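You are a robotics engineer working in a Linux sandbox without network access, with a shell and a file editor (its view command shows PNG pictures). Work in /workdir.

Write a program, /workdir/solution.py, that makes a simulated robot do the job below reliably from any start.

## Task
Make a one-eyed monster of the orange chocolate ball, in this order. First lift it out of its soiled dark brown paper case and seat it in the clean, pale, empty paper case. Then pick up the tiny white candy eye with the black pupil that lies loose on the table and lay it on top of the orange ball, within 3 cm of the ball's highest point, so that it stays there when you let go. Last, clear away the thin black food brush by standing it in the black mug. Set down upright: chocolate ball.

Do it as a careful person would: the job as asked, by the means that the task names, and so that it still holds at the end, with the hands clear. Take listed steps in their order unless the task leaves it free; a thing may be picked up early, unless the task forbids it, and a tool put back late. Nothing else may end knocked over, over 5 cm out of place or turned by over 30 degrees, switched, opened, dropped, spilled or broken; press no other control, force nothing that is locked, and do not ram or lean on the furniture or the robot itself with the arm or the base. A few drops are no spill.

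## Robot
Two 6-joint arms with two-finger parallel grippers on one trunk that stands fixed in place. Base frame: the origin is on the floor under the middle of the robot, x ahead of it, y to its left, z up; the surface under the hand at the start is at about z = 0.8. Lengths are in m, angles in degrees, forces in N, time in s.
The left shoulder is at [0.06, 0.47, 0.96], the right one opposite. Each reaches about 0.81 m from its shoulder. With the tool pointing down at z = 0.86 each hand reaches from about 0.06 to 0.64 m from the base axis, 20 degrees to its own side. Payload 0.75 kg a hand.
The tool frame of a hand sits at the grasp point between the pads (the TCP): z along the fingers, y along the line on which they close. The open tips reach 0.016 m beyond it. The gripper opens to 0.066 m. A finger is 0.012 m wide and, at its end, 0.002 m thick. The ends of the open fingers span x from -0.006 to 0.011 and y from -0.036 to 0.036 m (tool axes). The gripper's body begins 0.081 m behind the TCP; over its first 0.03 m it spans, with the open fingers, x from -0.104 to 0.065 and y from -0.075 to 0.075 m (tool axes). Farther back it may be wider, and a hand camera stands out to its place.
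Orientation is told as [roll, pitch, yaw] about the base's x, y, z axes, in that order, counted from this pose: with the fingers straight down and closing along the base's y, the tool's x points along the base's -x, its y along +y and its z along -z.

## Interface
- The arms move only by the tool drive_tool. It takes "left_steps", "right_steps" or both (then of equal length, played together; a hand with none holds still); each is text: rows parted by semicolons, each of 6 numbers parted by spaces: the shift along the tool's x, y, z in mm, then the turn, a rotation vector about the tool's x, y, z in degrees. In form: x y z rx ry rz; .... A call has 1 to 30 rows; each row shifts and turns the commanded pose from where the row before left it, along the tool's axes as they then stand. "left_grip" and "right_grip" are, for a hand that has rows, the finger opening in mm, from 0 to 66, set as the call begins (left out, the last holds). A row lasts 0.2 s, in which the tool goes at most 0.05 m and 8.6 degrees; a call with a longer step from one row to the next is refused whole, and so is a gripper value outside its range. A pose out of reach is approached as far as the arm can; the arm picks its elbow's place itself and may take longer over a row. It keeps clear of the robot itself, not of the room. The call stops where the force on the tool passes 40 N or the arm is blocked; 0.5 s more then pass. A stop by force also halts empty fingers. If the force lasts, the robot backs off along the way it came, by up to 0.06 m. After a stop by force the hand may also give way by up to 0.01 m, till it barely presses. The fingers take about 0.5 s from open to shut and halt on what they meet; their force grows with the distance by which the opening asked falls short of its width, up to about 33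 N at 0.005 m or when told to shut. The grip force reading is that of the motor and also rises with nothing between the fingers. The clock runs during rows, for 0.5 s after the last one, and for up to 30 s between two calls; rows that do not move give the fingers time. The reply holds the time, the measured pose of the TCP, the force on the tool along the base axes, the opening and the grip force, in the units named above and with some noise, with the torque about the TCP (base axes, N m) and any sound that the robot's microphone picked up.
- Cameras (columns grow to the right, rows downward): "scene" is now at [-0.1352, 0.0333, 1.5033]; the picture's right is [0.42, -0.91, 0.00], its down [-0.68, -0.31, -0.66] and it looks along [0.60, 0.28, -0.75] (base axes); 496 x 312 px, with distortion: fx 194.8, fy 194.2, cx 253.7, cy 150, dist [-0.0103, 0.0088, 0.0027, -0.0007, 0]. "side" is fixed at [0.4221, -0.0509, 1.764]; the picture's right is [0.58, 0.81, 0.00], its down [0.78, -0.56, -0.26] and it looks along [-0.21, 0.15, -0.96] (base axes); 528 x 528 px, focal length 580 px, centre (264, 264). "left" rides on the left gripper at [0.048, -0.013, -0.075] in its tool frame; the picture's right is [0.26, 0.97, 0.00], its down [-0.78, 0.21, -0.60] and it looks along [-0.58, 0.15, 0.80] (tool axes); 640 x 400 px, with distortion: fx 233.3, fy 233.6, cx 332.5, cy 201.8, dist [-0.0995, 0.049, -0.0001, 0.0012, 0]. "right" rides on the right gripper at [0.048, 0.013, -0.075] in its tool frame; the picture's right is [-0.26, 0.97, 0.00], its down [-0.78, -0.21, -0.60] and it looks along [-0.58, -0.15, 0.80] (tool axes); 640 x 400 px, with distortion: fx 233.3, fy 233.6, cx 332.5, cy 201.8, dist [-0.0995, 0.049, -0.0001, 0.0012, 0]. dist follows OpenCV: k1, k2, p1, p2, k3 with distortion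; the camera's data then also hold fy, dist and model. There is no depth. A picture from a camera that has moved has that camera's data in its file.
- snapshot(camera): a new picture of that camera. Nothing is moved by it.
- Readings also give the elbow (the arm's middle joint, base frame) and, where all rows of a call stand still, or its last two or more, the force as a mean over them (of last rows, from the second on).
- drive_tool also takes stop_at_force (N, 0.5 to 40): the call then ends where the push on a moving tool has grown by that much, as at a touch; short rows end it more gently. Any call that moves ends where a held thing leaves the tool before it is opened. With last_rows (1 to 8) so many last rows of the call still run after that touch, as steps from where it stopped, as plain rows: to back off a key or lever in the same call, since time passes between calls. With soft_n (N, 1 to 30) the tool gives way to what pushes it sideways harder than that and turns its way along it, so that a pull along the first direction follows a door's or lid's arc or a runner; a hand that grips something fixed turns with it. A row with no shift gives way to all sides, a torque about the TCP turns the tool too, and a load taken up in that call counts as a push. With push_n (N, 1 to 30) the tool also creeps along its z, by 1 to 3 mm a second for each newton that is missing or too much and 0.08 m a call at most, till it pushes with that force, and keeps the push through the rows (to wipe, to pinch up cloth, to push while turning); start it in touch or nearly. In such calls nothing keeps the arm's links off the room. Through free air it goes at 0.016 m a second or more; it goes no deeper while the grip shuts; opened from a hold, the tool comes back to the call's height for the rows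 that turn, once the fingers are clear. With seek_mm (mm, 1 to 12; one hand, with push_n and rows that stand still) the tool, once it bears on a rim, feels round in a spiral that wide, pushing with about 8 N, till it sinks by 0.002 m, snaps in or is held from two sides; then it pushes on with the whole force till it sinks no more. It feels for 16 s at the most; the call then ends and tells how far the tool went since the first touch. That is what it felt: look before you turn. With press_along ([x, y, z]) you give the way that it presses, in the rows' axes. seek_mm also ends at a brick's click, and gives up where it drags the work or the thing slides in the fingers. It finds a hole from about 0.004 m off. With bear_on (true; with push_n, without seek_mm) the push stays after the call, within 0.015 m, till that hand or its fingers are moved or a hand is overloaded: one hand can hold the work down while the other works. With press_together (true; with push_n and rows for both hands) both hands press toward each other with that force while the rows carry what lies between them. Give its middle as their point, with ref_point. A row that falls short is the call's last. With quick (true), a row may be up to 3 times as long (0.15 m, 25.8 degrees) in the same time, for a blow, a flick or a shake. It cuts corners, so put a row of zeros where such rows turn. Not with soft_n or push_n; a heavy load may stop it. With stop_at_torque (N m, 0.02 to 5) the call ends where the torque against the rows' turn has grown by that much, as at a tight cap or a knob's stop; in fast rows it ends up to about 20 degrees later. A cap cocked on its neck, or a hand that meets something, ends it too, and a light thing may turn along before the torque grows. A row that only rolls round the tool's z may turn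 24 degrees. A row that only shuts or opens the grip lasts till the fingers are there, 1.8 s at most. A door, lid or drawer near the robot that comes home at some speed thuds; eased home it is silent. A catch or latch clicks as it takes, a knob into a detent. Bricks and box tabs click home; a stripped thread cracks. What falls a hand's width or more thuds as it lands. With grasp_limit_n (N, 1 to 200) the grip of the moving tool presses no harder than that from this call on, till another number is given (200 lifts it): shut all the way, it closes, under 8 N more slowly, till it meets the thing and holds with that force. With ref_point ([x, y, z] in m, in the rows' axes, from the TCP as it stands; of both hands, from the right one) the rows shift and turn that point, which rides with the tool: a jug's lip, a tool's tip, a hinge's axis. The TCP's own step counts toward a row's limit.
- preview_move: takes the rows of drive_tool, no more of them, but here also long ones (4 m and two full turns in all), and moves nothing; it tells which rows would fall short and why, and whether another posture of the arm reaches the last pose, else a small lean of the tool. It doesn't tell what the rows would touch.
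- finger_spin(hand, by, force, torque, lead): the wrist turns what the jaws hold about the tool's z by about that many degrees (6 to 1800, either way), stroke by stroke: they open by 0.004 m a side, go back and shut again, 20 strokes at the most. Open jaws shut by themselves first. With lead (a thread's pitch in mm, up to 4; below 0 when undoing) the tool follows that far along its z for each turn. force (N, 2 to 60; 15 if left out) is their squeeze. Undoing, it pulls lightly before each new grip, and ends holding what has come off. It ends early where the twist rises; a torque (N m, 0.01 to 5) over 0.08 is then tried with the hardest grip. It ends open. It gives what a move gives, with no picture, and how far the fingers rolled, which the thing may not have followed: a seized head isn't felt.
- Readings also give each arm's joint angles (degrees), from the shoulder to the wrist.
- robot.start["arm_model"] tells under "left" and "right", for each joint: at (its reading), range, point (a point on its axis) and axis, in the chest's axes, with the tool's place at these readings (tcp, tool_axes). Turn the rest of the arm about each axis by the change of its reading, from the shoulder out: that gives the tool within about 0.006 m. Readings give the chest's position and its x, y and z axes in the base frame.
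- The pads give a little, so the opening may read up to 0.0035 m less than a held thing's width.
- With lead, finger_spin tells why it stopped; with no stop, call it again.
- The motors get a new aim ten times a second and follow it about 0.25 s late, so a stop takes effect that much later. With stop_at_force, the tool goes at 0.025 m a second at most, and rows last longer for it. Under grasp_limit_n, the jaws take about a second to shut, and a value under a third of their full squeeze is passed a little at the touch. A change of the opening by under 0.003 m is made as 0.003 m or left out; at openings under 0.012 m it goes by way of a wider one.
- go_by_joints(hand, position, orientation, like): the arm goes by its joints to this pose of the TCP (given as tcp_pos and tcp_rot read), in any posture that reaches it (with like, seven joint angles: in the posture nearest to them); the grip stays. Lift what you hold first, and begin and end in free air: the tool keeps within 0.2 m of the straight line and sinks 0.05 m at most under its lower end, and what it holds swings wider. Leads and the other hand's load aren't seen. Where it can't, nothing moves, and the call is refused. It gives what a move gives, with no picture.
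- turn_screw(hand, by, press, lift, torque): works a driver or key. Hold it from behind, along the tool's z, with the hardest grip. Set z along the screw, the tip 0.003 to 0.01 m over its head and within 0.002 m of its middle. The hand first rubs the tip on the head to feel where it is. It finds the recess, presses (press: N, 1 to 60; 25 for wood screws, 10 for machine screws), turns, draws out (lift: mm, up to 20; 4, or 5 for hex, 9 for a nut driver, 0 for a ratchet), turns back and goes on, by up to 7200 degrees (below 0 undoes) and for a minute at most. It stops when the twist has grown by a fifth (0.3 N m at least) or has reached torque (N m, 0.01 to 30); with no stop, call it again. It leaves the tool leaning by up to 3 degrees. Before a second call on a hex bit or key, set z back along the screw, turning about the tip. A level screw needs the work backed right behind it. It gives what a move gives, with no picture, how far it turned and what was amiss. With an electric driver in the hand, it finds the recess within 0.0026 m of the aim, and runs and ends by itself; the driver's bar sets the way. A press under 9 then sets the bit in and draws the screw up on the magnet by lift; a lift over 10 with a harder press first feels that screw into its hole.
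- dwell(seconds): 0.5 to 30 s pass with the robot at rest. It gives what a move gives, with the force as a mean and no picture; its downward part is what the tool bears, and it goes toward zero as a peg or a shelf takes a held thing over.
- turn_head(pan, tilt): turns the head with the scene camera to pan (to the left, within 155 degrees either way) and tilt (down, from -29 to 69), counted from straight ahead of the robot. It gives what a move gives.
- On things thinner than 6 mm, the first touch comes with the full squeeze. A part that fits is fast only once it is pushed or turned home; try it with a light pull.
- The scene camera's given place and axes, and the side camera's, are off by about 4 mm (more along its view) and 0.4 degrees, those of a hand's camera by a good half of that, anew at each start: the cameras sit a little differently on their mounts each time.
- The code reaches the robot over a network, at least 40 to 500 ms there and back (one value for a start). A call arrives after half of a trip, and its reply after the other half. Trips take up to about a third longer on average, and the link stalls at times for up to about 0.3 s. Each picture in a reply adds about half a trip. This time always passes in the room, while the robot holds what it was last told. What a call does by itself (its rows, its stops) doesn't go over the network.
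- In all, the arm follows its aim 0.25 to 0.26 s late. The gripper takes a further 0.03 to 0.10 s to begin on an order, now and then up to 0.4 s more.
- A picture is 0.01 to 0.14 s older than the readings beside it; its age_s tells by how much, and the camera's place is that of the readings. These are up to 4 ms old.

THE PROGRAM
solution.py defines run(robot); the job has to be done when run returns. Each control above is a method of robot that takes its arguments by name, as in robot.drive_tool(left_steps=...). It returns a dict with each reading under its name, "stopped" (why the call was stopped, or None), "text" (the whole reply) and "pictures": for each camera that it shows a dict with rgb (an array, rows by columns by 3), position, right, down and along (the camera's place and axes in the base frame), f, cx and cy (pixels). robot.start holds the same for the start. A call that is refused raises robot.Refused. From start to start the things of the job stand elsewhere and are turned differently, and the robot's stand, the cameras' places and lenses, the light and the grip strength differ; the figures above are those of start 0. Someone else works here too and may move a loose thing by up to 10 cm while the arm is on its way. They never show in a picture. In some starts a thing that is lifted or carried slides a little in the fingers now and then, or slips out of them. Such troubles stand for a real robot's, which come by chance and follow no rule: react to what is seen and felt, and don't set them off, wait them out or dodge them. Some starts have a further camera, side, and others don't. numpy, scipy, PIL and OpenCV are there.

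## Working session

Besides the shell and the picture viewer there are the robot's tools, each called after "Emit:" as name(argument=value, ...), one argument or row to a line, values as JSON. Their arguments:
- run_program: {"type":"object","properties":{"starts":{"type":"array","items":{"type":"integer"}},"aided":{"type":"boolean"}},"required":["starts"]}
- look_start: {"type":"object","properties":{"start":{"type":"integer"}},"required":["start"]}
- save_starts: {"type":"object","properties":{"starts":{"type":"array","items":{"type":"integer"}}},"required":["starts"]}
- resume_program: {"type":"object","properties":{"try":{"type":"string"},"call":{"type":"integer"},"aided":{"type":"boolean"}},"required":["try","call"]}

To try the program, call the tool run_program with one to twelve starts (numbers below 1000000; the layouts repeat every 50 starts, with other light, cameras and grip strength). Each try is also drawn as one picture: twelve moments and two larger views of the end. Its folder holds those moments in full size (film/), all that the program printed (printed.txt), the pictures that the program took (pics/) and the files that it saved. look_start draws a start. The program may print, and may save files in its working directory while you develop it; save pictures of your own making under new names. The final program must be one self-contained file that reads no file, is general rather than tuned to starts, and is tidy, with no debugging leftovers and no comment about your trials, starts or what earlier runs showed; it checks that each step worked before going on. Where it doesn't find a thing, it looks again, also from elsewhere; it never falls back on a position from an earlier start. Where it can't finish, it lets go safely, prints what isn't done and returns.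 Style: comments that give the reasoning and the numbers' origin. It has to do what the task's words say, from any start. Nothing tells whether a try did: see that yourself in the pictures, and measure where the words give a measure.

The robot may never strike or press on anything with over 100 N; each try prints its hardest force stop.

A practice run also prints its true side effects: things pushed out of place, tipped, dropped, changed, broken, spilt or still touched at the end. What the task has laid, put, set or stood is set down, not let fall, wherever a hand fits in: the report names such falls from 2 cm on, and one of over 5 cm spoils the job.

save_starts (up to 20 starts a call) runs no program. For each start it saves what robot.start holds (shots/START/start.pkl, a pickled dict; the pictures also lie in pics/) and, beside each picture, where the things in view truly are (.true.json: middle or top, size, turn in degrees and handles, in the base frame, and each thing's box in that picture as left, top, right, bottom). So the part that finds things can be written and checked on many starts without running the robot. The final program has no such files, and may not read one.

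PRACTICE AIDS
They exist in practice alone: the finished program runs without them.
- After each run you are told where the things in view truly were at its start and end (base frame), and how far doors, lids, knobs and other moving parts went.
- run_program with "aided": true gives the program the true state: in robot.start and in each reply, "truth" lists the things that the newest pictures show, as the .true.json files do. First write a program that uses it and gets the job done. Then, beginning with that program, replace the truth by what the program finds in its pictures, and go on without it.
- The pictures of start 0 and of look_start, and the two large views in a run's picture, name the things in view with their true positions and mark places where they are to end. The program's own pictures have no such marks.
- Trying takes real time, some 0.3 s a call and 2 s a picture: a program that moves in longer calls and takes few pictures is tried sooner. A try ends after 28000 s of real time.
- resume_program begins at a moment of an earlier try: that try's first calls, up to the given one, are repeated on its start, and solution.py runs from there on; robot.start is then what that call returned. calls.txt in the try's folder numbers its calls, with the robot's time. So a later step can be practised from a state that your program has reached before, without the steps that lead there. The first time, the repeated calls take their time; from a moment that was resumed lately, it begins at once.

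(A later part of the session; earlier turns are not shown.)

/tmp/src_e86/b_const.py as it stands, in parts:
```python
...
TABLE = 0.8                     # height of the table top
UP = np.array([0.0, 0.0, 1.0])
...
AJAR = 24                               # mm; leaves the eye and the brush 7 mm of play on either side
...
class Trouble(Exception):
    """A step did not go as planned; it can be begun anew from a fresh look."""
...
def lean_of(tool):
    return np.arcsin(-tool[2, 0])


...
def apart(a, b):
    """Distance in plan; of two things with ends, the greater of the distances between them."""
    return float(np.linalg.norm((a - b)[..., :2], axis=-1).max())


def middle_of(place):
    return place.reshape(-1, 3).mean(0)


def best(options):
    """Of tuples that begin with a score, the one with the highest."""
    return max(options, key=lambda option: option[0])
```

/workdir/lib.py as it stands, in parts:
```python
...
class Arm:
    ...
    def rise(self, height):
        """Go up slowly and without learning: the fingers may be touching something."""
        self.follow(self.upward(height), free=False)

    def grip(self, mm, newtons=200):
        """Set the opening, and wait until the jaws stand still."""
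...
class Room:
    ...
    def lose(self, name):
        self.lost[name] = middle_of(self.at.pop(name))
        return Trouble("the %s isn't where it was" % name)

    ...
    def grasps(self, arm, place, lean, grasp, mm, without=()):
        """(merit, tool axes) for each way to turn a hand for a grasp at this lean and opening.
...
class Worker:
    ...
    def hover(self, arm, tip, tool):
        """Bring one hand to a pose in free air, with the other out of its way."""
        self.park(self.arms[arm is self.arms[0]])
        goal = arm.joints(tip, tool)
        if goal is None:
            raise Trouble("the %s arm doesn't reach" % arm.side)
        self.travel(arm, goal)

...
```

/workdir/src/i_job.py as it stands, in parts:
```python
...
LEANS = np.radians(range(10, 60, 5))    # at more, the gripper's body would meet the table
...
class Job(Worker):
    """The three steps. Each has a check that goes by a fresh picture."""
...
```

```bash
cd /workdir && cat src/z_dev.py; cat x12.py; grep -n "DEV" src/*.py | head -40
```

```text
RESUME = None
EXP = None
JOBS = []
_init = Worker.__init__
def _init2(self, robot):
    _init(self, robot); JOBS.append(self)
Worker.__init__ = _init2
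class Done(BaseException): pass
_run = run
def run(robot):
    import pickle, traceback, sys
    log, old, start = [], [], robot.start
    if RESUME:
        start, old = pickle.load(open('/workdir/runs/%s/log.pkl' % RESUME[0], 'rb'))
        old = old[:RESUME[1]]
    class W:
        Refused = robot.Refused
        def __getattr__(s, name):
            def call(**kw):
                if len(log) < len(old):
                    assert old[len(log)][0] == name, (len(log), name, old[len(log)][0])
                    log.append(old[len(log)]); return log[-1][2]
                if EXP and len(log) == len(old) and JOBS:
                    EXP(JOBS.pop()); raise Done
                try:
                    r = getattr(robot, name)(**kw)
                except robot.Refused as e:
                    log.append((name, kw, e.args)); raise
                log.append((name, kw, r)); return r
            return call
    W.start = start
    np.set_printoptions(precision=2, suppress=True, linewidth=200)
    class Out:
        fresh = True
        def write(s, t):
            if s.fresh and t.strip(): out.write('%3d ' % len(log))
            out.write(t); s.fresh = t.endswith('\n')
        def flush(s): pass
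    out = open('out.txt', 'w'); so = sys.stdout; sys.stdout = Out()
    try:
        _run(W())
    except Done:
        pass
    finally:
        sys.stdout = so; out.close()
        pickle.dump((start, log), open('log.pkl', 'wb'))
        print(''.join(l for l in open('out.txt') if l[4:5] != '#')[-700:])


# test: go on from the slip in 069_start41, with that try's first head picture
def run(robot):
    import pickle, json
    st = dict(robot.start)
    st['pictures'] = {c: robot.snapshot(camera=c)['pictures'][c] for c in ('left', 'right')}
    st['arm_model'] = pickle.load(open('/workdir/shots/41/start.pkl', 'rb'))['arm_model']
    last = [None]
    class W:
        Refused = robot.Refused
        start = st
        def __getattr__(s, name):
            def call(**kw):
                r = getattr(robot, name)(**kw)
                for x in r.get('truth') or []:
                    if x['name'] == 'candy eye' and last[0] != (x['centre'], x.get('tilt')):
                        last[0] = (x['centre'], x.get('tilt'))
                        if x['centre'][2] < 0.81: print('  eye', last[0])
                return r
            return call
    job = Job(W())
    for arm in job.arms:
        arm.rise(0.05)
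        arm.grip(66)
    job.survey()
    room = job.room
    print({k: np.round(1000 * v).tolist() for k, v in room.at.items()}, job.head_shift)
    room.at['soiled case'] = np.array([0.48, -0.04, CASE_Z]); room.seat = 'clean case'; room.lost.pop('clean case', 0)
    room.note('ball', room.at['ball'])
    f = '/workdir/runs/069_start41/pics/044_scene'
    d = json.load(open(f + '.json')); d['rgb'] = cv2.imread(f + '.png')[..., ::-1]
    old = View(d); old.place += job.head_shift
    room.blank_out(old); old.hide(old.on_level([job.first_view.pixels(np.array([0.354, -0.07, 0.804]) + job.head_shift)], 0.804)[0], EYE_R)
    job.first_view = old
    room.lost['eye'] = np.array([0.46, 0.08, 0.87]); room.at.pop('eye', 0)
    job.scan = lambda hint: job.views_of(hint, 0.22)
    job.look_under = lambda *a: iter(())
    print(job.achieve(job.place_eye, job.eye_is_on_ball, ('mug', 'ball'), attempts=8))
src/d_arm.py:106:        self.squeeze = reply[self.side + "_finger_force"]  # DEV
src/d_arm.py:240:            print("# touch", 1000 * (self.pose()[0] - tip), 1000 * lag)  # DEV
src/e_cal.py:135:    print("# cal", left)  # DEV
src/f4_brush.py:75:    print("# brush nearby", dark.max(), 1000 * shifts[dark.argmax()])  # DEV
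src/h_work.py:127:            print("# found", name, 1000 * room.at.get(name, UP).ravel())  # DEV
src/h_work.py:134:        print("# head", 1000 * np.array(shifts).ravel(), room.front)  # DEV
src/h_work.py:183:        print("# sight", name, [1000 * (place - before).ravel() for place in places])  # DEV
src/h_work.py:202:        print("# mug contrast", contrast)  # DEV
src/h_work.py:242:                print("# search", name, _, 1000 * place.ravel())  # DEV
src/h_work.py:254:        print("# grip", name, arm.opening, arm.squeeze)  # DEV
src/h_work.py:274:        print("# in hand", 1000 * held, view.opening, share)  # DEV
src/i_job.py:55:        merit, arm, pick, put = best(options)  # DEV
src/i_job.py:56:        print("# plan", name, arm.side, np.degrees(lean_of(pick)), merit, round(np.degrees(lean_of(put))), round(np.degrees(tilt_of(put @ pick.T @ base))))  # DEV
src/i_job.py:109:        print("# miss", 1000 * (tip - arm.pose()[0]) @ pick)  # DEV
src/i_job.py:137:            print("# pleats", rhythm, 1000 * (place - case))  # DEV
src/i_job.py:149:            print("# foot", foot, np.degrees(lean_of(put)), np.degrees(tilt_of(put @ foot)))  # DEV
src/i_job.py:194:            print("# see foot", np.degrees([np.arccos(side @ guess), lean_of(shown[1]), lean_of(seeing[1])]), share, clearness, np.degrees(tilt_of(foot)))  # DEV
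src/i_job.py:207:            print("# seated", rhythm, 1000 * (case - ball), ball[2])  # DEV
src/i_job.py:238:                print("# search eye", [score, 1000 * place])  # DEV
src/i_job.py:244:            print("# blots", [(score, 1000 * place[:2]) for score, place, v in blots if v is view])  # DEV
src/i_job.py:250:                print("# close", 1000 * blot, 1000 * np.array(close).ravel())  # DEV
src/i_job.py:263:        print('#specks', [(round(float(k), 1), np.round(1000 * p[:2])) for k, p in find_specks(self.first_view, self.table_view()) if in_zone(p, ZONE)])  # DEV
src/i_job.py:354:        print("# plan rake", merit, arm.side, np.degrees(lean_of(tool)), 1000 * stroke)  # DEV
src/i_job.py:398:            print("# eye miss", 1000 * miss, 1000 * eye[2], [[round(float(s), 2) for s, _ in find_eyes(v, around(eye, MOVED), eye[2] + EYE_H, wary=False)[:1]] for v in views])  # DEV
src/i_job.py:449:            print("# over ball", 1000 * (here - tip), False)  # DEV
src/i_job.py:479:                    print("# low route", len(path))  # DEV
src/i_job.py:491:            print("# eye on ball", clearness, 1000 * (place - room.at["ball"]))  # DEV
src/i_job.py:513:                print("# in case", score, 1000 * (place - case))  # DEV
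src/i_job.py:534:        print("# plan tilt", merit, arm.side)  # DEV
src/i_job.py:567:        print("# plan drag", merit, arm.side, np.degrees(lean_of(tool)))  # DEV
src/i_job.py:616:        print("# plan brush", arm.side, _, order, 0, np.degrees(lean_of(pick)))  # DEV
src/i_job.py:631:        print("# plan standing", merit)  # DEV
src/i_job.py:649:            print("# brush in mug", dark)  # DEV
src/i_job.py:706:    robot.snapshot(camera="scene")  # DEV
```

```bash
cd /workdir && sed -n 185,420p src/i_job.py
```

```text
        chance = np.exp(3 * ways @ guess) * np.sinc(np.arccos(ways[:, 2]) / np.pi)    # evens out the grid
        for _ in range(4 if pairs else 0):
            _, side, shown, seeing = best((chance @ (ways @ pair[0] > 0.72), *pair) for pair in pairs)
            self.hover(arm, *shown)
            self.check_hold()
            self.travel(other, other.joints(*seeing))
            view = other.look()
            way, share = fit_ball(view, place - view.place)
            clearness, foot = find_foot(view, view.place + way)
            print("# see foot", np.degrees([np.arccos(side @ guess), lean_of(shown[1]), lean_of(seeing[1])]), share, clearness, np.degrees(tilt_of(foot)))  # DEV
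            if share > 0.3 and clearness > 0.25:    # shadows and highlights reach 0.2
                return True, foot @ arm.pose()[1]
            chance *= np.where(ways @ side > 0.72, 0.1, 1)
        return False, unit(chance @ ways)

    def find_seat(self):
        """See which case the ball is in, if any, after it has been set down or has fallen."""
        room = self.room
        for view in self.views_of(room.at["ball"], 0.18):
            ball = self.measure("ball", view)
            view.hide(ball, BALL_R)
            rhythm, case = find_pleats(view, ball)
            print("# seated", rhythm, 1000 * (case - ball), ball[2])  # DEV
            # The case leaves the ball 4 mm of play. Lace, too, stays under this much rhythm.
            if rhythm > 0.32 and apart(case, ball) < 0.008:
                room.seat = min(CASES, key=lambda name: apart(room.at[name], ball))
                return room.note("ball", ball)
        room.seat, ball = "table", room.at["ball"]
        # On the table it needs 70 mm from a case's axis, so a case that was nearer has been moved.
        if apart(room.at["soiled case"], ball) < 0.07:
            room.at["soiled case"] = at_height(ball + 0.07 * unit(room.at["soiled case"] - ball), CASE_Z)
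        if apart(room.at["clean case"], ball) < 0.065:
            raise room.lose("clean case")

    def seat(self):
        if self.room.seat is None:
            self.find_seat()
        return self.room.seat

    def ball_is_seated(self):
        return self.seat() == "clean case" and self.room.upright

    # ------------------------------------------------------------ the eye

    def search_eye(self):
        """Find the eye wherever it has rolled to, and however it lies."""
        room, blots = self.room, []
        hint = at_height(room.lost["eye"], TABLE)
        first, room.stirred = hint if room.stirred is None else room.stirred, None
        cases = sorted(CASES, key=lambda case: apart(room.at[case], hint))
        for view in itertools.chain(self.look_at_specks(), self.scan(first),
                                    *(self.look_under(case, hint) for case in cases)):
            for score, place in self.find("eye", view)[:1]:
                print("# search eye", [score, 1000 * place])  # DEV
                # A faint sight may be a speck, unless it shows in the same place from elsewhere.
                if score > 0.3 or any(self.find("eye", other, around(place, 0.007))
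                                      for other in self.views_of(place, 0.18)):
                    return room.note("eye", place)
            blots += [(score, place, view) for score, place in self.new_blots(view)]
            print("# blots", [(score, 1000 * place[:2]) for score, place, v in blots if v is view])  # DEV
            if len(agreed(blots)) >= 2:
                blot = agreed(blots)[-1][1]
                blots = [sight for sight in blots if apart(sight[1], blot) > MOVED]
                close = [place for other in self.views_of(blot, 0.18)
                         for _, place in self.new_blots(other, around(blot, MOVED))[:1]]
                print("# close", 1000 * blot, 1000 * np.array(close).ravel())  # DEV
                if len(close) >= 2:
                    self.topple_eye(np.mean(close, 0))
        raise Missing("the eye is nowhere to be seen")

    def look_at_specks(self):
        """Pictures of what is new on the table. If they aren't enough, the fingers draw it nearer.

        On the lace, the eye is hard to tell from the threads unless its pupil is up.
        """
        room = self.room
        specks = [place for _, place in find_specks(self.first_view, self.table_view())
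                  if in_zone(place, ZONE) and place[0] > room.front]
        print('#specks', [(round(float(k), 1), np.round(1000 * p[:2])) for k, p in find_specks(self.first_view, self.table_view()) if in_zone(p, ZONE)])  # DEV
        for speck in specks[:2]:
            yield from self.views_of(speck, 0.18)
        for speck in specks[:2]:
            # The fork may miss it; what hasn't moved at the third go is something else.
            if sum(apart(speck, other) < MOVED for other in room.raked) < 3:
                room.raked.append(speck)
                if speck[0] > room.front + 0.12 and self.rake_eye(at_height(speck, TABLE)):
                    raise Trouble("the eye may have been hidden in the lace")

    def nudge(self, stroke, mm, without, shun=np.zeros(3)):
        """Draw the fingertips slowly along the table; False if no hand has room for it.

        stroke gives, for a hand's tool axes, the places that they pass. The jaws are set across shun.
        """
        room, options = self.room, []
        for arm, turn, lean in itertools.product(self.arms, range(-60, 61, 15), (10, 25)):
            tool = attitude(arm.bearing(stroke(np.eye(3))[0]) + np.radians(turn), np.radians(lean))
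            poses = [(at_height(place, z), tool) for place in stroke(tool) for z in (place[2], SAFE_Z)]
            merit = room.merit(arm, poses, hand_points(mm / 1000), without)
            options.append((merit - lean / 30 - 3 * abs(tool[:, 1] @ shun), arm, tool))
        merit, arm, tool = best(options)
        if merit < -5:
            return False
        places = stroke(tool)
        self.hover(arm, at_height(places[0], SAFE_Z), tool)
        arm.grip(mm, 8)
        arm.slide(places[0] + 0.012 * UP, tool, within=0.002)
        arm.slide(places[0], tool, step=0.004, within=0.0015)
        for place in [*places[1:], places[-1] + 0.005 * unit(places[-2] - places[-1]) + 0.01 * UP]:
            arm.slide(place, tool, step=0.004, free=False)
        arm.rise(0.045)
        return True

    def topple_eye(self, blot):
        """Take a new blot for the eye on its edge, and push it over with the pads, 8 mm up.

        It leans to one side, and pushed from there it only slides; so the pads go to and fro.
        Along its plane it only rolls; the next push then goes across the way that it has rolled.
        """
        room = self.room
        rolled = at_height(blot - room.knots[-1], 0) if room.knots else np.zeros(3)
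        shun = unit(rolled) if 0 < np.linalg.norm(rolled) < 0.06 else np.zeros(3)
        room.knots.append(blot)     # if it doesn't move, it is something else
        self.make_room(blot)
        first = at_height(blot, TABLE + 0.008)
        # It has 20 mm of play between the pads, so the way back pushes it by 6 mm.
        for away in (blot - room.at["ball"], room.at["ball"] - blot):
            if self.nudge(lambda tool: first + np.outer(np.copysign([0, 0.032, 0.006], tool[:, 1] @ away),
                                                        tool[:, 1]), AJAR, (), shun):
                room.stirred = at_height(blot, TABLE)
                raise Trouble("the eye may have stood on its edge")

    def shift_case(self, name, place, length):
        """Push a case by this length away from a place; in all by 35 mm at most, of the 50 allowed."""
        room, case = self.room, self.room.at[name]
        out, moved, pushed = unit(at_height(place - case, 0)), room.on_spot(case), room.pushed[name]
        aside = np.cross(pushed, out)[2]
        length = min(length, pushed @ out + np.sqrt(max(0.035 ** 2 - aside ** 2, 0)))
        # The tips pass over the eye; where they meet the rim, the shut fingers are 15 mm thick.
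        touch = at_height(case, TABLE + 0.016) + (CASE_R + 0.0075) * out
        stroke = (touch + 0.012 * out, touch - length * out)
        if length > 0.005 and self.nudge(lambda _: stroke, 0, moved + ["eye"]):
            room.pushed[name] = pushed - length * out
            room.at.update({name: room.at[name] - length * out for name in moved})

    def make_room(self, eye):
        for name in CASES:      # 60 mm from a case's axis the open fingers have room from most sides
            spare = apart(self.room.at[name], eye) - 2 * self.room.daring
            if spare < 0.05:
                self.shift_case(name, eye, min(0.062 - spare, 0.025))

    def look_under(self, name, hint):
        """Pictures of what a case has hidden and shaded toward hint; as a last resort, on its far side."""
        room = self.room
        near = unit(at_height(hint - room.at[name] + room.pushed[name], 0))
        for side in (near, -near) if room.fished else (near,):
            self.shift_case(name, room.at[name] + side, 0.028 + room.pushed[name] @ side)
            yield from self.views_of(at_height(room.at[name], TABLE) + 0.06 * side, 0.18)

    def rake_eye(self, eye):
        """Draw the eye nearer with the fingertips as a fork, 7 mm apart; False if there is no room."""
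        room, options = self.room, []
        for arm, lean, turn, length in itertools.product(self.arms, LEANS, range(-60, 61, 10), (0.025, 0.05)):
            yaw = arm.bearing(eye) + np.radians(turn)
            tool, stroke = attitude(yaw, lean), -length * heading(yaw)
            # The fingers overhang the dome by up to 7 mm, and its place may be 5 mm off.
            tip = flat_grasp(eye + 0.012 * heading(yaw), tool)
            merit = room.merit(arm, approach(tip, tool) + [(tip + stroke, tool)], hand_points(0.007), ["eye"])
            options.append((merit - lean / 2 - abs(turn) / 200 - 20 * stroke[0], arm, tip, tool, stroke))
        merit, arm, tip, tool, stroke = best(options)
        print("# plan rake", merit, arm.side, np.degrees(lean_of(tool)), 1000 * stroke)  # DEV
        if merit < -5:
            return False
        if "eye" in room.at:
            tip = tip + at_height(self.inspect(arm, "eye", tip, tool, 7) - eye, 0)
        else:       # only the head has seen it
            self.hover(arm, stand_off(tip, tool), tool)
            arm.grip(7)
        arm.slide(tip + 0.012 * UP, tool, within=0.002)
        arm.lower(tip, tool)
        # Aimed 2 mm into the table, the tips stay on it while the joints change their direction.
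        arm.slide(arm.pose()[0] + stroke - 0.002 * UP, tool, step=0.004, free=False)
        arm.rise(0.045)
        drawn = stroke - 0.007 * unit(stroke)
        if "eye" in room.at:
            room.note("eye", room.at["eye"] + drawn)
        else:
            room.stirred = eye + drawn
        return True

    def take_eye(self, arm, pick):
        """Grip the eye by its rim; returns where the middle of its base then is, in tool axes."""
        room, eye = self.room, at_height(self.room.at["eye"], TABLE)
        eye = at_height(self.inspect(arm, "eye", flat_grasp(eye, pick), pick, AJAR), TABLE)
        views = [arm.view]

        def look_again(floor):
            """The fingers' shadows may blot it out or mimic it; then an earlier look has to do."""
            views.insert(0, arm.look())
            places = (place for view in views
                      for score, place in find_eyes(view, around(eye, MOVED), floor + EYE_H, wary=False)
                      if score > 0.17 + 20 * apart(place, eye))
            return at_height(next(places, eye), floor)

        arm.slide(flat_grasp(eye, pick) + 0.012 * UP, pick, within=0.0015)
        eye = look_again(TABLE)
        for _ in range(6):
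            tip = flat_grasp(eye, pick)
            arm.slide(tip + 0.008 * UP, pick, within=0.0015)
            if not arm.lower(tip, pick):
                raise Trouble("the fingers don't meet the table")
            # The touch tells the table's height as this arm reads it, and so the eye's distance.
            eye = look_again(eye[2] + arm.pose()[0][2] - tip[2])
            miss = (flat_grasp(eye, pick) - arm.pose()[0]) @ pick
            print("# eye miss", 1000 * miss, 1000 * eye[2], [[round(float(s), 2) for s, _ in find_eyes(v, around(eye, MOVED), eye[2] + EYE_H, wary=False)[:1]] for v in views])  # DEV
            # The more the pads lean, the less they cover; across, the jaws centre the eye by themselves.
            if abs(miss[0]) < 0.0025 * np.cos(lean_of(pick)) ** 2 and abs(miss[1]) < 0.0045:
                break
            arm.rise(0.008)
        else:
            raise Trouble("the fingers don't come down on either side of the eye")
        held = (eye - arm.pose()[0]) @ arm.pose()[1] * [1, 0, 1]
        # The pads give 1.4 mm. A narrower hold is up on the eye's dome, and would soon slip off it.
        self.pick_up(arm, "eye", EYE_SQUEEZE, (0.0086 - 0.002 * room.whim, 0.012), held[None])
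        return held

    def place_eye(self):
        room = self.room
        if "eye" in room.lost:
            self.search_eye()
        eye = at_height(room.at["eye"], TABLE)
        self.make_room(eye)
        if eye[0] > room.at["ball"][0]:
            # Far back a hand has to lean. Beyond 20 degrees it grips the eye badly, beyond 30 not at all.
            lean = next((round(np.degrees(lean)) for lean in LEANS for arm in self.arms
                         if best(room.grasps(arm, eye, lean, flat_grasp, AJAR))[0] > -5), 90)
            if lean > 20 and self.rake_eye(eye):
```

```bash
cd /workdir && cat > x13.py <<'EOF'


# test hook: the first carry drops the eye far back, over the lace, from some height
_carry = Job.carry_low
def _far(self, arm, tip, tool):
    if self.__dict__.setdefault('drops', 0):
        return _carry(self, arm, tip, tool)
    self.drops += 1
    rng = np.random.default_rng(int(abs(tip[0] * 1e6)))
    for _ in range(200):
        spot = np.array([rng.uniform(0.52, 0.60), rng.uniform(-0.18, 0.25), TABLE + 0.004])
        if min(apart(spot, middle_of(p)) for p in self.room.at.values()) < 0.085:
            continue
        m, t = best((m + lean, t) for lean in LEANS[:5] for m, t in self.room.grasps(arm, spot, lean, flat_grasp, AJAR))
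        if m > -3:
            break
    print('TEST spot', 1000 * spot, np.degrees(lean_of(t)))
    self.hover(arm, spot + 0.05 * UP, t)
    arm.grip(24); arm.rise(0.02); arm.grip(0)
    self.room.lose("eye")
    raise Trouble('TEST drop')
Job.carry_low = _far
Job.stow_brush = lambda self: None
Job.brush_is_in_mug = lambda self: True
Job.fish_eye = lambda self: False
EOF
grep -n "LEANS" src/b_const.py; sed -n 420,600p src/i_job.py
```

```text
            if lean > 20 and self.rake_eye(eye):
                return
            if lean > 30:
                raise self.cornered("eye")
        top = room.at["ball"] + BALL_R * UP
        arm, pick, put = self.plan_transfer("eye", eye, top, flat_grasp, AJAR, eye_cost)
        # Seen from where the eye will be let go, the ball's place shares the arm's errors there.
        ball = self.inspect(arm, "ball", top, put, AJAR)
        arm.slide(ball + (BALL_R + 0.015) * UP, put)
        self.measure("ball", arm.look())
        held = self.take_eye(arm, pick)

        def release_point(ball, tool):
            # Fingers that touch the ball would rock it as they open, and an eye that falls by 4 mm
            # may tumble off. So they stop between the two; heights are known to about 1 mm.
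            return ball + (BALL_R + 0.0018) * UP - tool @ held

        def go_to(ball):
            _, tool = best(room.grasps(arm, ball + BALL_R * UP, lean_of(put), flat_grasp, AJAR))
            self.carry_low(arm, release_point(ball, tool) + 0.003 * UP, tool)
            return tool

        ball, put = self.deliver("ball", go_to, lambda _: self.sight("ball", arm.look()))
        room.note("ball", ball)
        tip = release_point(ball, put)
        for attempt in range(4):
            # At long reach a joint may stick for 6 mm, so here the picture tells more than a touch.
            arm.lower(tip, put, past=0, touch=0.007)
            here = arm.pose()[0]
            print("# over ball", 1000 * (here - tip), False)  # DEV
            if apart(here, tip) < 0.002 + 0.0007 * attempt and here[2] > tip[2] - 0.001:
                break
        self.check_hold()
        self.let_go(ball + (BALL_R + EYE_H) * UP)

    def carry_low(self, arm, tip, tool):
        """Carry the eye along the table, round what is in the way, and up only next to the ball.

        Only the last 4 mm of the fingers hold it. Should it slip out, it drops flat from down
        there, whereas from higher up it would tumble and roll away.
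        """
        room, (here, now) = self.room, arm.pose()
        points, turn = np.vstack([hand_points(arm.opening), arm.load]), rotvec(tool @ now.T)
        start = at_height(here, max(self.hold.tip[2], TABLE + 0.002) + 0.012)   # 5 mm over the brush
        # The way up, 65 mm beside the ball's top and over it: shares of those 65 mm, and heights.
        climb = ((1, -0.025), (0.95, 0.007), (0.5, 0.013), (0, 0.009), (0, 0.002))
        routes = []
        for aside, bow in itertools.product(0.065 * circle(12), (0, 0.04, -0.04, 0.08, -0.08)):
            way = at_height(tip + aside, start[2]) - start
            parts = np.linspace(0, 1, int(np.hypot(np.linalg.norm(way), 2.2 * bow) / 0.02) + 2)
            across = bow * unit(np.cross(UP, way))
            routes.append([(start + part * way + np.sin(np.pi * part) * across, rot(turn * part) @ now)
                           for part in parts]
                          + [(tip + share * aside + z * UP, tool) for share, z in climb])
        for route in sorted(routes, key=len):
            if all(place[0] >= min(room.front + 0.03, start[0])
                   and room.clearance(place, axes, points) > 0.002 for place, axes in route[:-1]):
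                path = [arm.joints(*pose) for pose in route]
                if all(q is not None for q in path):
                    print("# low route", len(path))  # DEV
                    return arm.follow(path)
        self.hover(arm, tip + 0.012 * UP, tool)

    def eye_is_on_ball(self):
        """Look at the ball's top if the eye was put there, or slipped out near it."""
        room = self.room
        last, reach = (room.lost["eye"], 0.07) if "eye" in room.lost else (room.at["eye"], 0.026)
        if apart(last, room.at["ball"]) > reach:
            return False
        for view in itertools.islice(self.views_of(room.at["ball"], 0.2), 3):
            clearness, place = eye_on_ball(view, self.measure("ball", view))
            print("# eye on ball", clearness, 1000 * (place - room.at["ball"]))  # DEV
            if clearness > 0.13:
                room.note("eye", place)
                return True
        if "eye" in room.at:
            room.lose("eye")
        return False

    def fish_eye(self):
        """An eye that fell near the ball and shows nowhere may be under it; False if that is ruled out."""
        room, needs = self.room, ("mug", "ball", "clean case")
        if room.fished or apart(room.lost.get("eye", UP), room.at.get("ball", -np.ones(3))) > 0.12:
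            return False
        room.fished = True
        if self.achieve(lambda: self.move_ball(aside=True), lambda: self.seat() != "clean case", needs):
            self.achieve(self.clear_case, self.case_is_clear, needs, attempts=12)
        return True

    def case_is_clear(self):
        for view in self.views_of(at_height(self.room.at["clean case"], TABLE), 0.18):
            case = self.measure("clean case", view)
            for score, place in find_eyes(view, around(case, 0.03), TABLE + 0.005, wary=False)[:1]:
                print("# in case", score, 1000 * (place - case))  # DEV
                if score > 0.3:     # the pleats reach 0.2
                    self.room.note("eye", place)
                    return False
        return True

    def tilt_case(self, case, out):
        """Take the clean case by its wall, and for a moment raise the side that out points to."""
        room, options = self.room, []
        # It turns about the far edge of its floor. The wall flares by 28 degrees, so at 38 it overhangs.
        pivot, turn = case - 0.024 * out, rot(np.radians(38) * np.cross(out, UP))
        for arm, yaw, side, lean in itertools.product(self.arms, range(-90, 91, 15), (1, -1), (10, 25, 40)):
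            level = attitude(arm.bearing(case) + np.radians(yaw), np.radians(lean))
            inward = side * level[:, 1]
            tip, tool = case - 0.034 * inward + 0.02 * UP, rot(np.radians(28) * np.cross(inward, UP)) @ level
            poses = [(tip, tool), (tip + 0.006 * UP, tool),
                     (pivot + 0.006 * UP + turn @ (tip - pivot), turn @ tool)]
            merit = room.merit(arm, approach(tip, tool) + poses, hand_points(AJAR / 1000),
                               ("clean case", "eye"))
            options.append((merit - lean / 50 - abs(yaw) / 500, arm, poses))
        merit, arm, poses = best(options)
        print("# plan tilt", merit, arm.side)  # DEV
        if merit < -5:
            raise self.cornered("eye")
        shift = at_height(self.inspect(arm, "clean case", *poses[0], AJAR) - case, 0)
        (tip, tool), lifted, tilted = ((tip + shift, tool) for tip, tool in poses)
        arm.slide(tip - 0.015 * tool[:, 2], tool, within=0.002)
        arm.slide(tip, tool, step=0.005, free=False)
        self.pick_up(arm, "clean case", EYE_SQUEEZE, (-0.001, 0.004), arm.load)
        for pose in (lifted, tilted, lifted, (tip + 0.002 * UP, tool)):
            arm.slide(*pose, free=False)
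        self.let_go(self.hold.place)

    def clear_case(self):
        """Take the eye out of the clean case, or first get it flat and to where the fingers have room."""
        room, options = self.room, []
        eye, case = at_height(room.at["eye"], TABLE), at_height(room.at["clean case"], TABLE)
        if apart(eye, case) < 0.008:
            arm, pick, _ = self.plan_transfer("eye", eye, eye, flat_grasp, AJAR, eye_cost)
            self.take_eye(arm, pick)
            return self.put_back(aside=True)
        out = unit(eye - case)
        # Lying flat it gets 19 mm from the axis. At 23 it leans on the wall, and a finger on it
        # would tip the case over.
        if apart(eye, case) > 0.021:
            return self.tilt_case(case, out)
        # One fingertip bears on the eye, and the other is outside the far wall. As the jaws narrow
        # to 34 mm the case can't follow, so the eye slides to its middle.
        for arm, turn, lean in itertools.product(self.arms, (90, -90, 75, -75, 105, -105), (0, 10, 20)):
            tool = attitude(np.arctan2(out[1], out[0]) + np.radians(turn), np.radians(lean))
            tip = eye + EYE_H * UP - 0.0345 * np.sign(tool[:, 1] @ out) * tool[:, 1]
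            merit = room.merit(arm, approach(tip, tool), hand_points(0.066), ("clean case", "eye"))
            options.append((merit - lean / 50 - abs(abs(turn) - 90) / 50, arm, tip, tool))
        merit, arm, tip, tool = best(options)
        print("# plan drag", merit, arm.side, np.degrees(lean_of(tool)))  # DEV
        if merit < -5:
            raise self.cornered("eye")
        tip = tip + at_height(self.inspect(arm, "clean case", tip, tool, FULL_OPEN) - case, 0)
        arm.slide(tip + 0.008 * UP, tool, within=0.0015)
        arm.lower(tip, tool, touch=0.003)
        arm.grip(34, 8)
        arm.rise(0.045)

    # ------------------------------------------------------------ the brush

    def plan_standing(self, arm, ends, mug):
        """(merit, tip, tool) at which a brush, given by its ends in the hand, stands in the mug."""
        way = unit(ends[1] - ends[0])
        pitch = np.arctan2(way[0], way[2])
        points, options = hand_points(AJAR / 1000), []
        for turn in range(-180, 180, 15):
            # Leaning from the hand, the brush tips out of the jaws and onto the rim by itself.
            tool = attitude(arm.bearing(mug) + np.radians(turn), pitch - np.sign(pitch) * BRUSH_LEAN)
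            down = tool @ way
            foot = at_height(mug + down * (MUG_Z - MUG_FLOOR) / 2 / -down[2], MUG_FLOOR)
            tip = foot - tool @ ends[1]
            poses = [(tip, tool), (tip + 0.115 * UP, tool), (stand_off(tip, tool), tool)]
            options.append((self.room.merit(arm, poses, points, ["brush"]) - abs(turn) / 500, tip, tool))
        return best(options)

    def stow_brush(self):
        room, options = self.room, []
        for view in itertools.islice(self.views_of(room.at["mug"], 0.25), 1):
            self.measure("mug", view)
        mug = room.at["mug"]

        def grasp(ends, tool, along=BRUSH_GRIP):
            return flat_grasp(at_height(ends[0] + along * unit(ends[1] - ends[0]), TABLE), tool)
```

```bash
cd /workdir && grep -n "^LEANS" src/*.py; sed -i 's/^    self.room.lose("eye")$//' x13.py; ./build.sh src/z_dev.py x13.py && python -c "import ast;ast.parse(open('solution.py').read())" && sed -n 655,706p src/i_job.py && sed -n 280,342p src/h_work.py
```

```text
src/i_job.py:4:LEANS = np.radians(range(10, 60, 5))    # at more, the gripper's body would meet the table

    # ------------------------------------------------------------ all of it

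    def achieve(self, step, check, needs=(), attempts=16):
        """Try a step until its check passes; needs names the things whose places it goes by."""
        self.room.daring = 0.0
        for attempt in range(attempts + 1):
            self.room.whim = min(0.12 * max(attempt - 1, 0), 0.4)
            try:
                if self.troubled:
                    self.recover()
                    self.troubled = False
                for name in needs:
                    if name in self.room.lost:
                        self.search(name)
                if check():
                    return True
                if attempt < attempts:
                    step()
            # The last three come from a picture in which a fit finds nothing to go by.
            except (Trouble, self.robot.Refused, ValueError, LookupError, cv2.error) as trouble:
                print("Trouble:", trouble)
                self.troubled = True
            except Missing as missing:
                print("Giving up:", missing)
                break
        return False


def run(robot):
    job = Job(robot)
    ball, eye, brush = ("seating the ball in the clean case", "laying the eye on the ball",
                        "standing the brush in the mug")
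    steps = {ball: (job.move_ball, job.ball_is_seated, ("mug", "ball", "clean case")),
             eye: (job.place_eye, job.eye_is_on_ball, ("mug", "ball")),
             brush: (job.stow_brush, job.brush_is_in_mug, ("mug", "brush"))}
    undone = list(steps)
    if job.achieve(job.survey, lambda: job.first_view is not None, attempts=3):
        while undone:
            if job.achieve(*steps[undone[0]]):
                del undone[0]
            elif undone[0] == eye and job.fish_eye():
                undone.insert(0, ball)
            else:
                break
    # The eye lies loose on a ball that may rock, so it gets one more look when all else is over.
    if not undone and not job.achieve(*steps[eye]):
        undone = [eye]
    if not job.achieve(job.recover, job.hands_are_clear, attempts=3):
        undone.append("getting the hands clear")
    print("Not done: " + "; ".join(undone) if undone else "All done.")
    robot.snapshot(camera="scene")  # DEV
        for _ in range(3):
            tip = arm.pose()[0]
            arm.grip(hold.mm)
            if arm.opening > hold.mm / 1000 - 0.0018:
                self.hold, arm.load = None, np.empty((0, 3))
                if place is not None:
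                    self.room.note(name or hold.name, place)
                arm.rise(0.045)
                if hold.name != "ball" or self.ball_in_hand(arm.look()) is None:
                    return
                arm.slide(tip, step=0.006, free=False)      # its case is wedged on the fingers
            # Higher up there is more room. The gripper may also have left out a change of under
            # 3 mm; a firmer grip makes the change larger.
            self.hold = hold
            arm.grip(0, BALL_SQUEEZE + 8)
            arm.rise(0.004)
        raise Trouble("the fingers don't come free")

    def put_back(self, aside=False):
        """Set the held thing down where it was taken, or next to there if need be or if told so."""
        hold, arm, options = self.hold, self.hold.arm, []
        points = np.vstack([hand_points(hold.mm / 1000), arm.load])
        points = points[(hold.tip + points @ hold.tool.T)[:, 2] > TABLE + 0.008]
        own = [name for name in self.room.on_spot(hold.place) if name in CASES]
        for shift in [*0.09 * circle(12)] + ([] if aside else [np.zeros(3), *0.05 * circle(8)]):
            poses = [(hold.tip + shift + z * UP, hold.tool) for z in (0, 0.05)]
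            merit = self.room.merit(arm, poses, points, () if shift.any() else own)
            if not shift.any() or np.min(hold.place[..., 0]) + shift[0] > self.room.front + 0.02:
                options.append((merit - 40 * np.linalg.norm(shift), shift))
        _, shift = best(options)
        tip = hold.tip + shift
        if apart(arm.pose()[0], tip) > 0.005:
            # Up first: the load may be down in a case that is no longer counted on.
            arm.rise(max(tip[2] + 0.05 - arm.pose()[0][2], 0))
            self.hover(arm, tip + 0.05 * UP, hold.tool)
        self.check_hold()
        arm.lower(tip + 0.004 * UP, hold.tool, 0.016)    # it may have slid down in the fingers
        if hold.name == "ball":     # at full depth the fingers would jam in a case as they open
            arm.lower(arm.pose()[0] + 0.004 * UP, hold.tool, past=0)
        self.let_go(hold.place + shift)

    def recover(self):
        """After trouble: put back what is held, and get both hands clear."""
        if self.hold:
            arm = self.hold.arm
            arm.send([arm.aim] * 3)     # time for the jaws to shut if they are empty
            if self.still_held():
                self.put_back()
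            else:
                name, tip = self.hold.name, arm.pose()[0]
                # The hand has gone on by some 50 mm since the thing fell.
                back = self.hold.tip - tip
                self.room.lost[name] = tip + back * 0.05 / max(np.linalg.norm(back), 0.05)
                if name == "ball":
                    self.room.foot, self.room.upright = -UP, False
                self.let_go(None)
        for arm in self.arms:
            if arm.pose()[0][2] < TABLE + 0.04:
                arm.rise(0.045)
            self.park(arm)
            arm.jump(posture(arm, *PARK))
```

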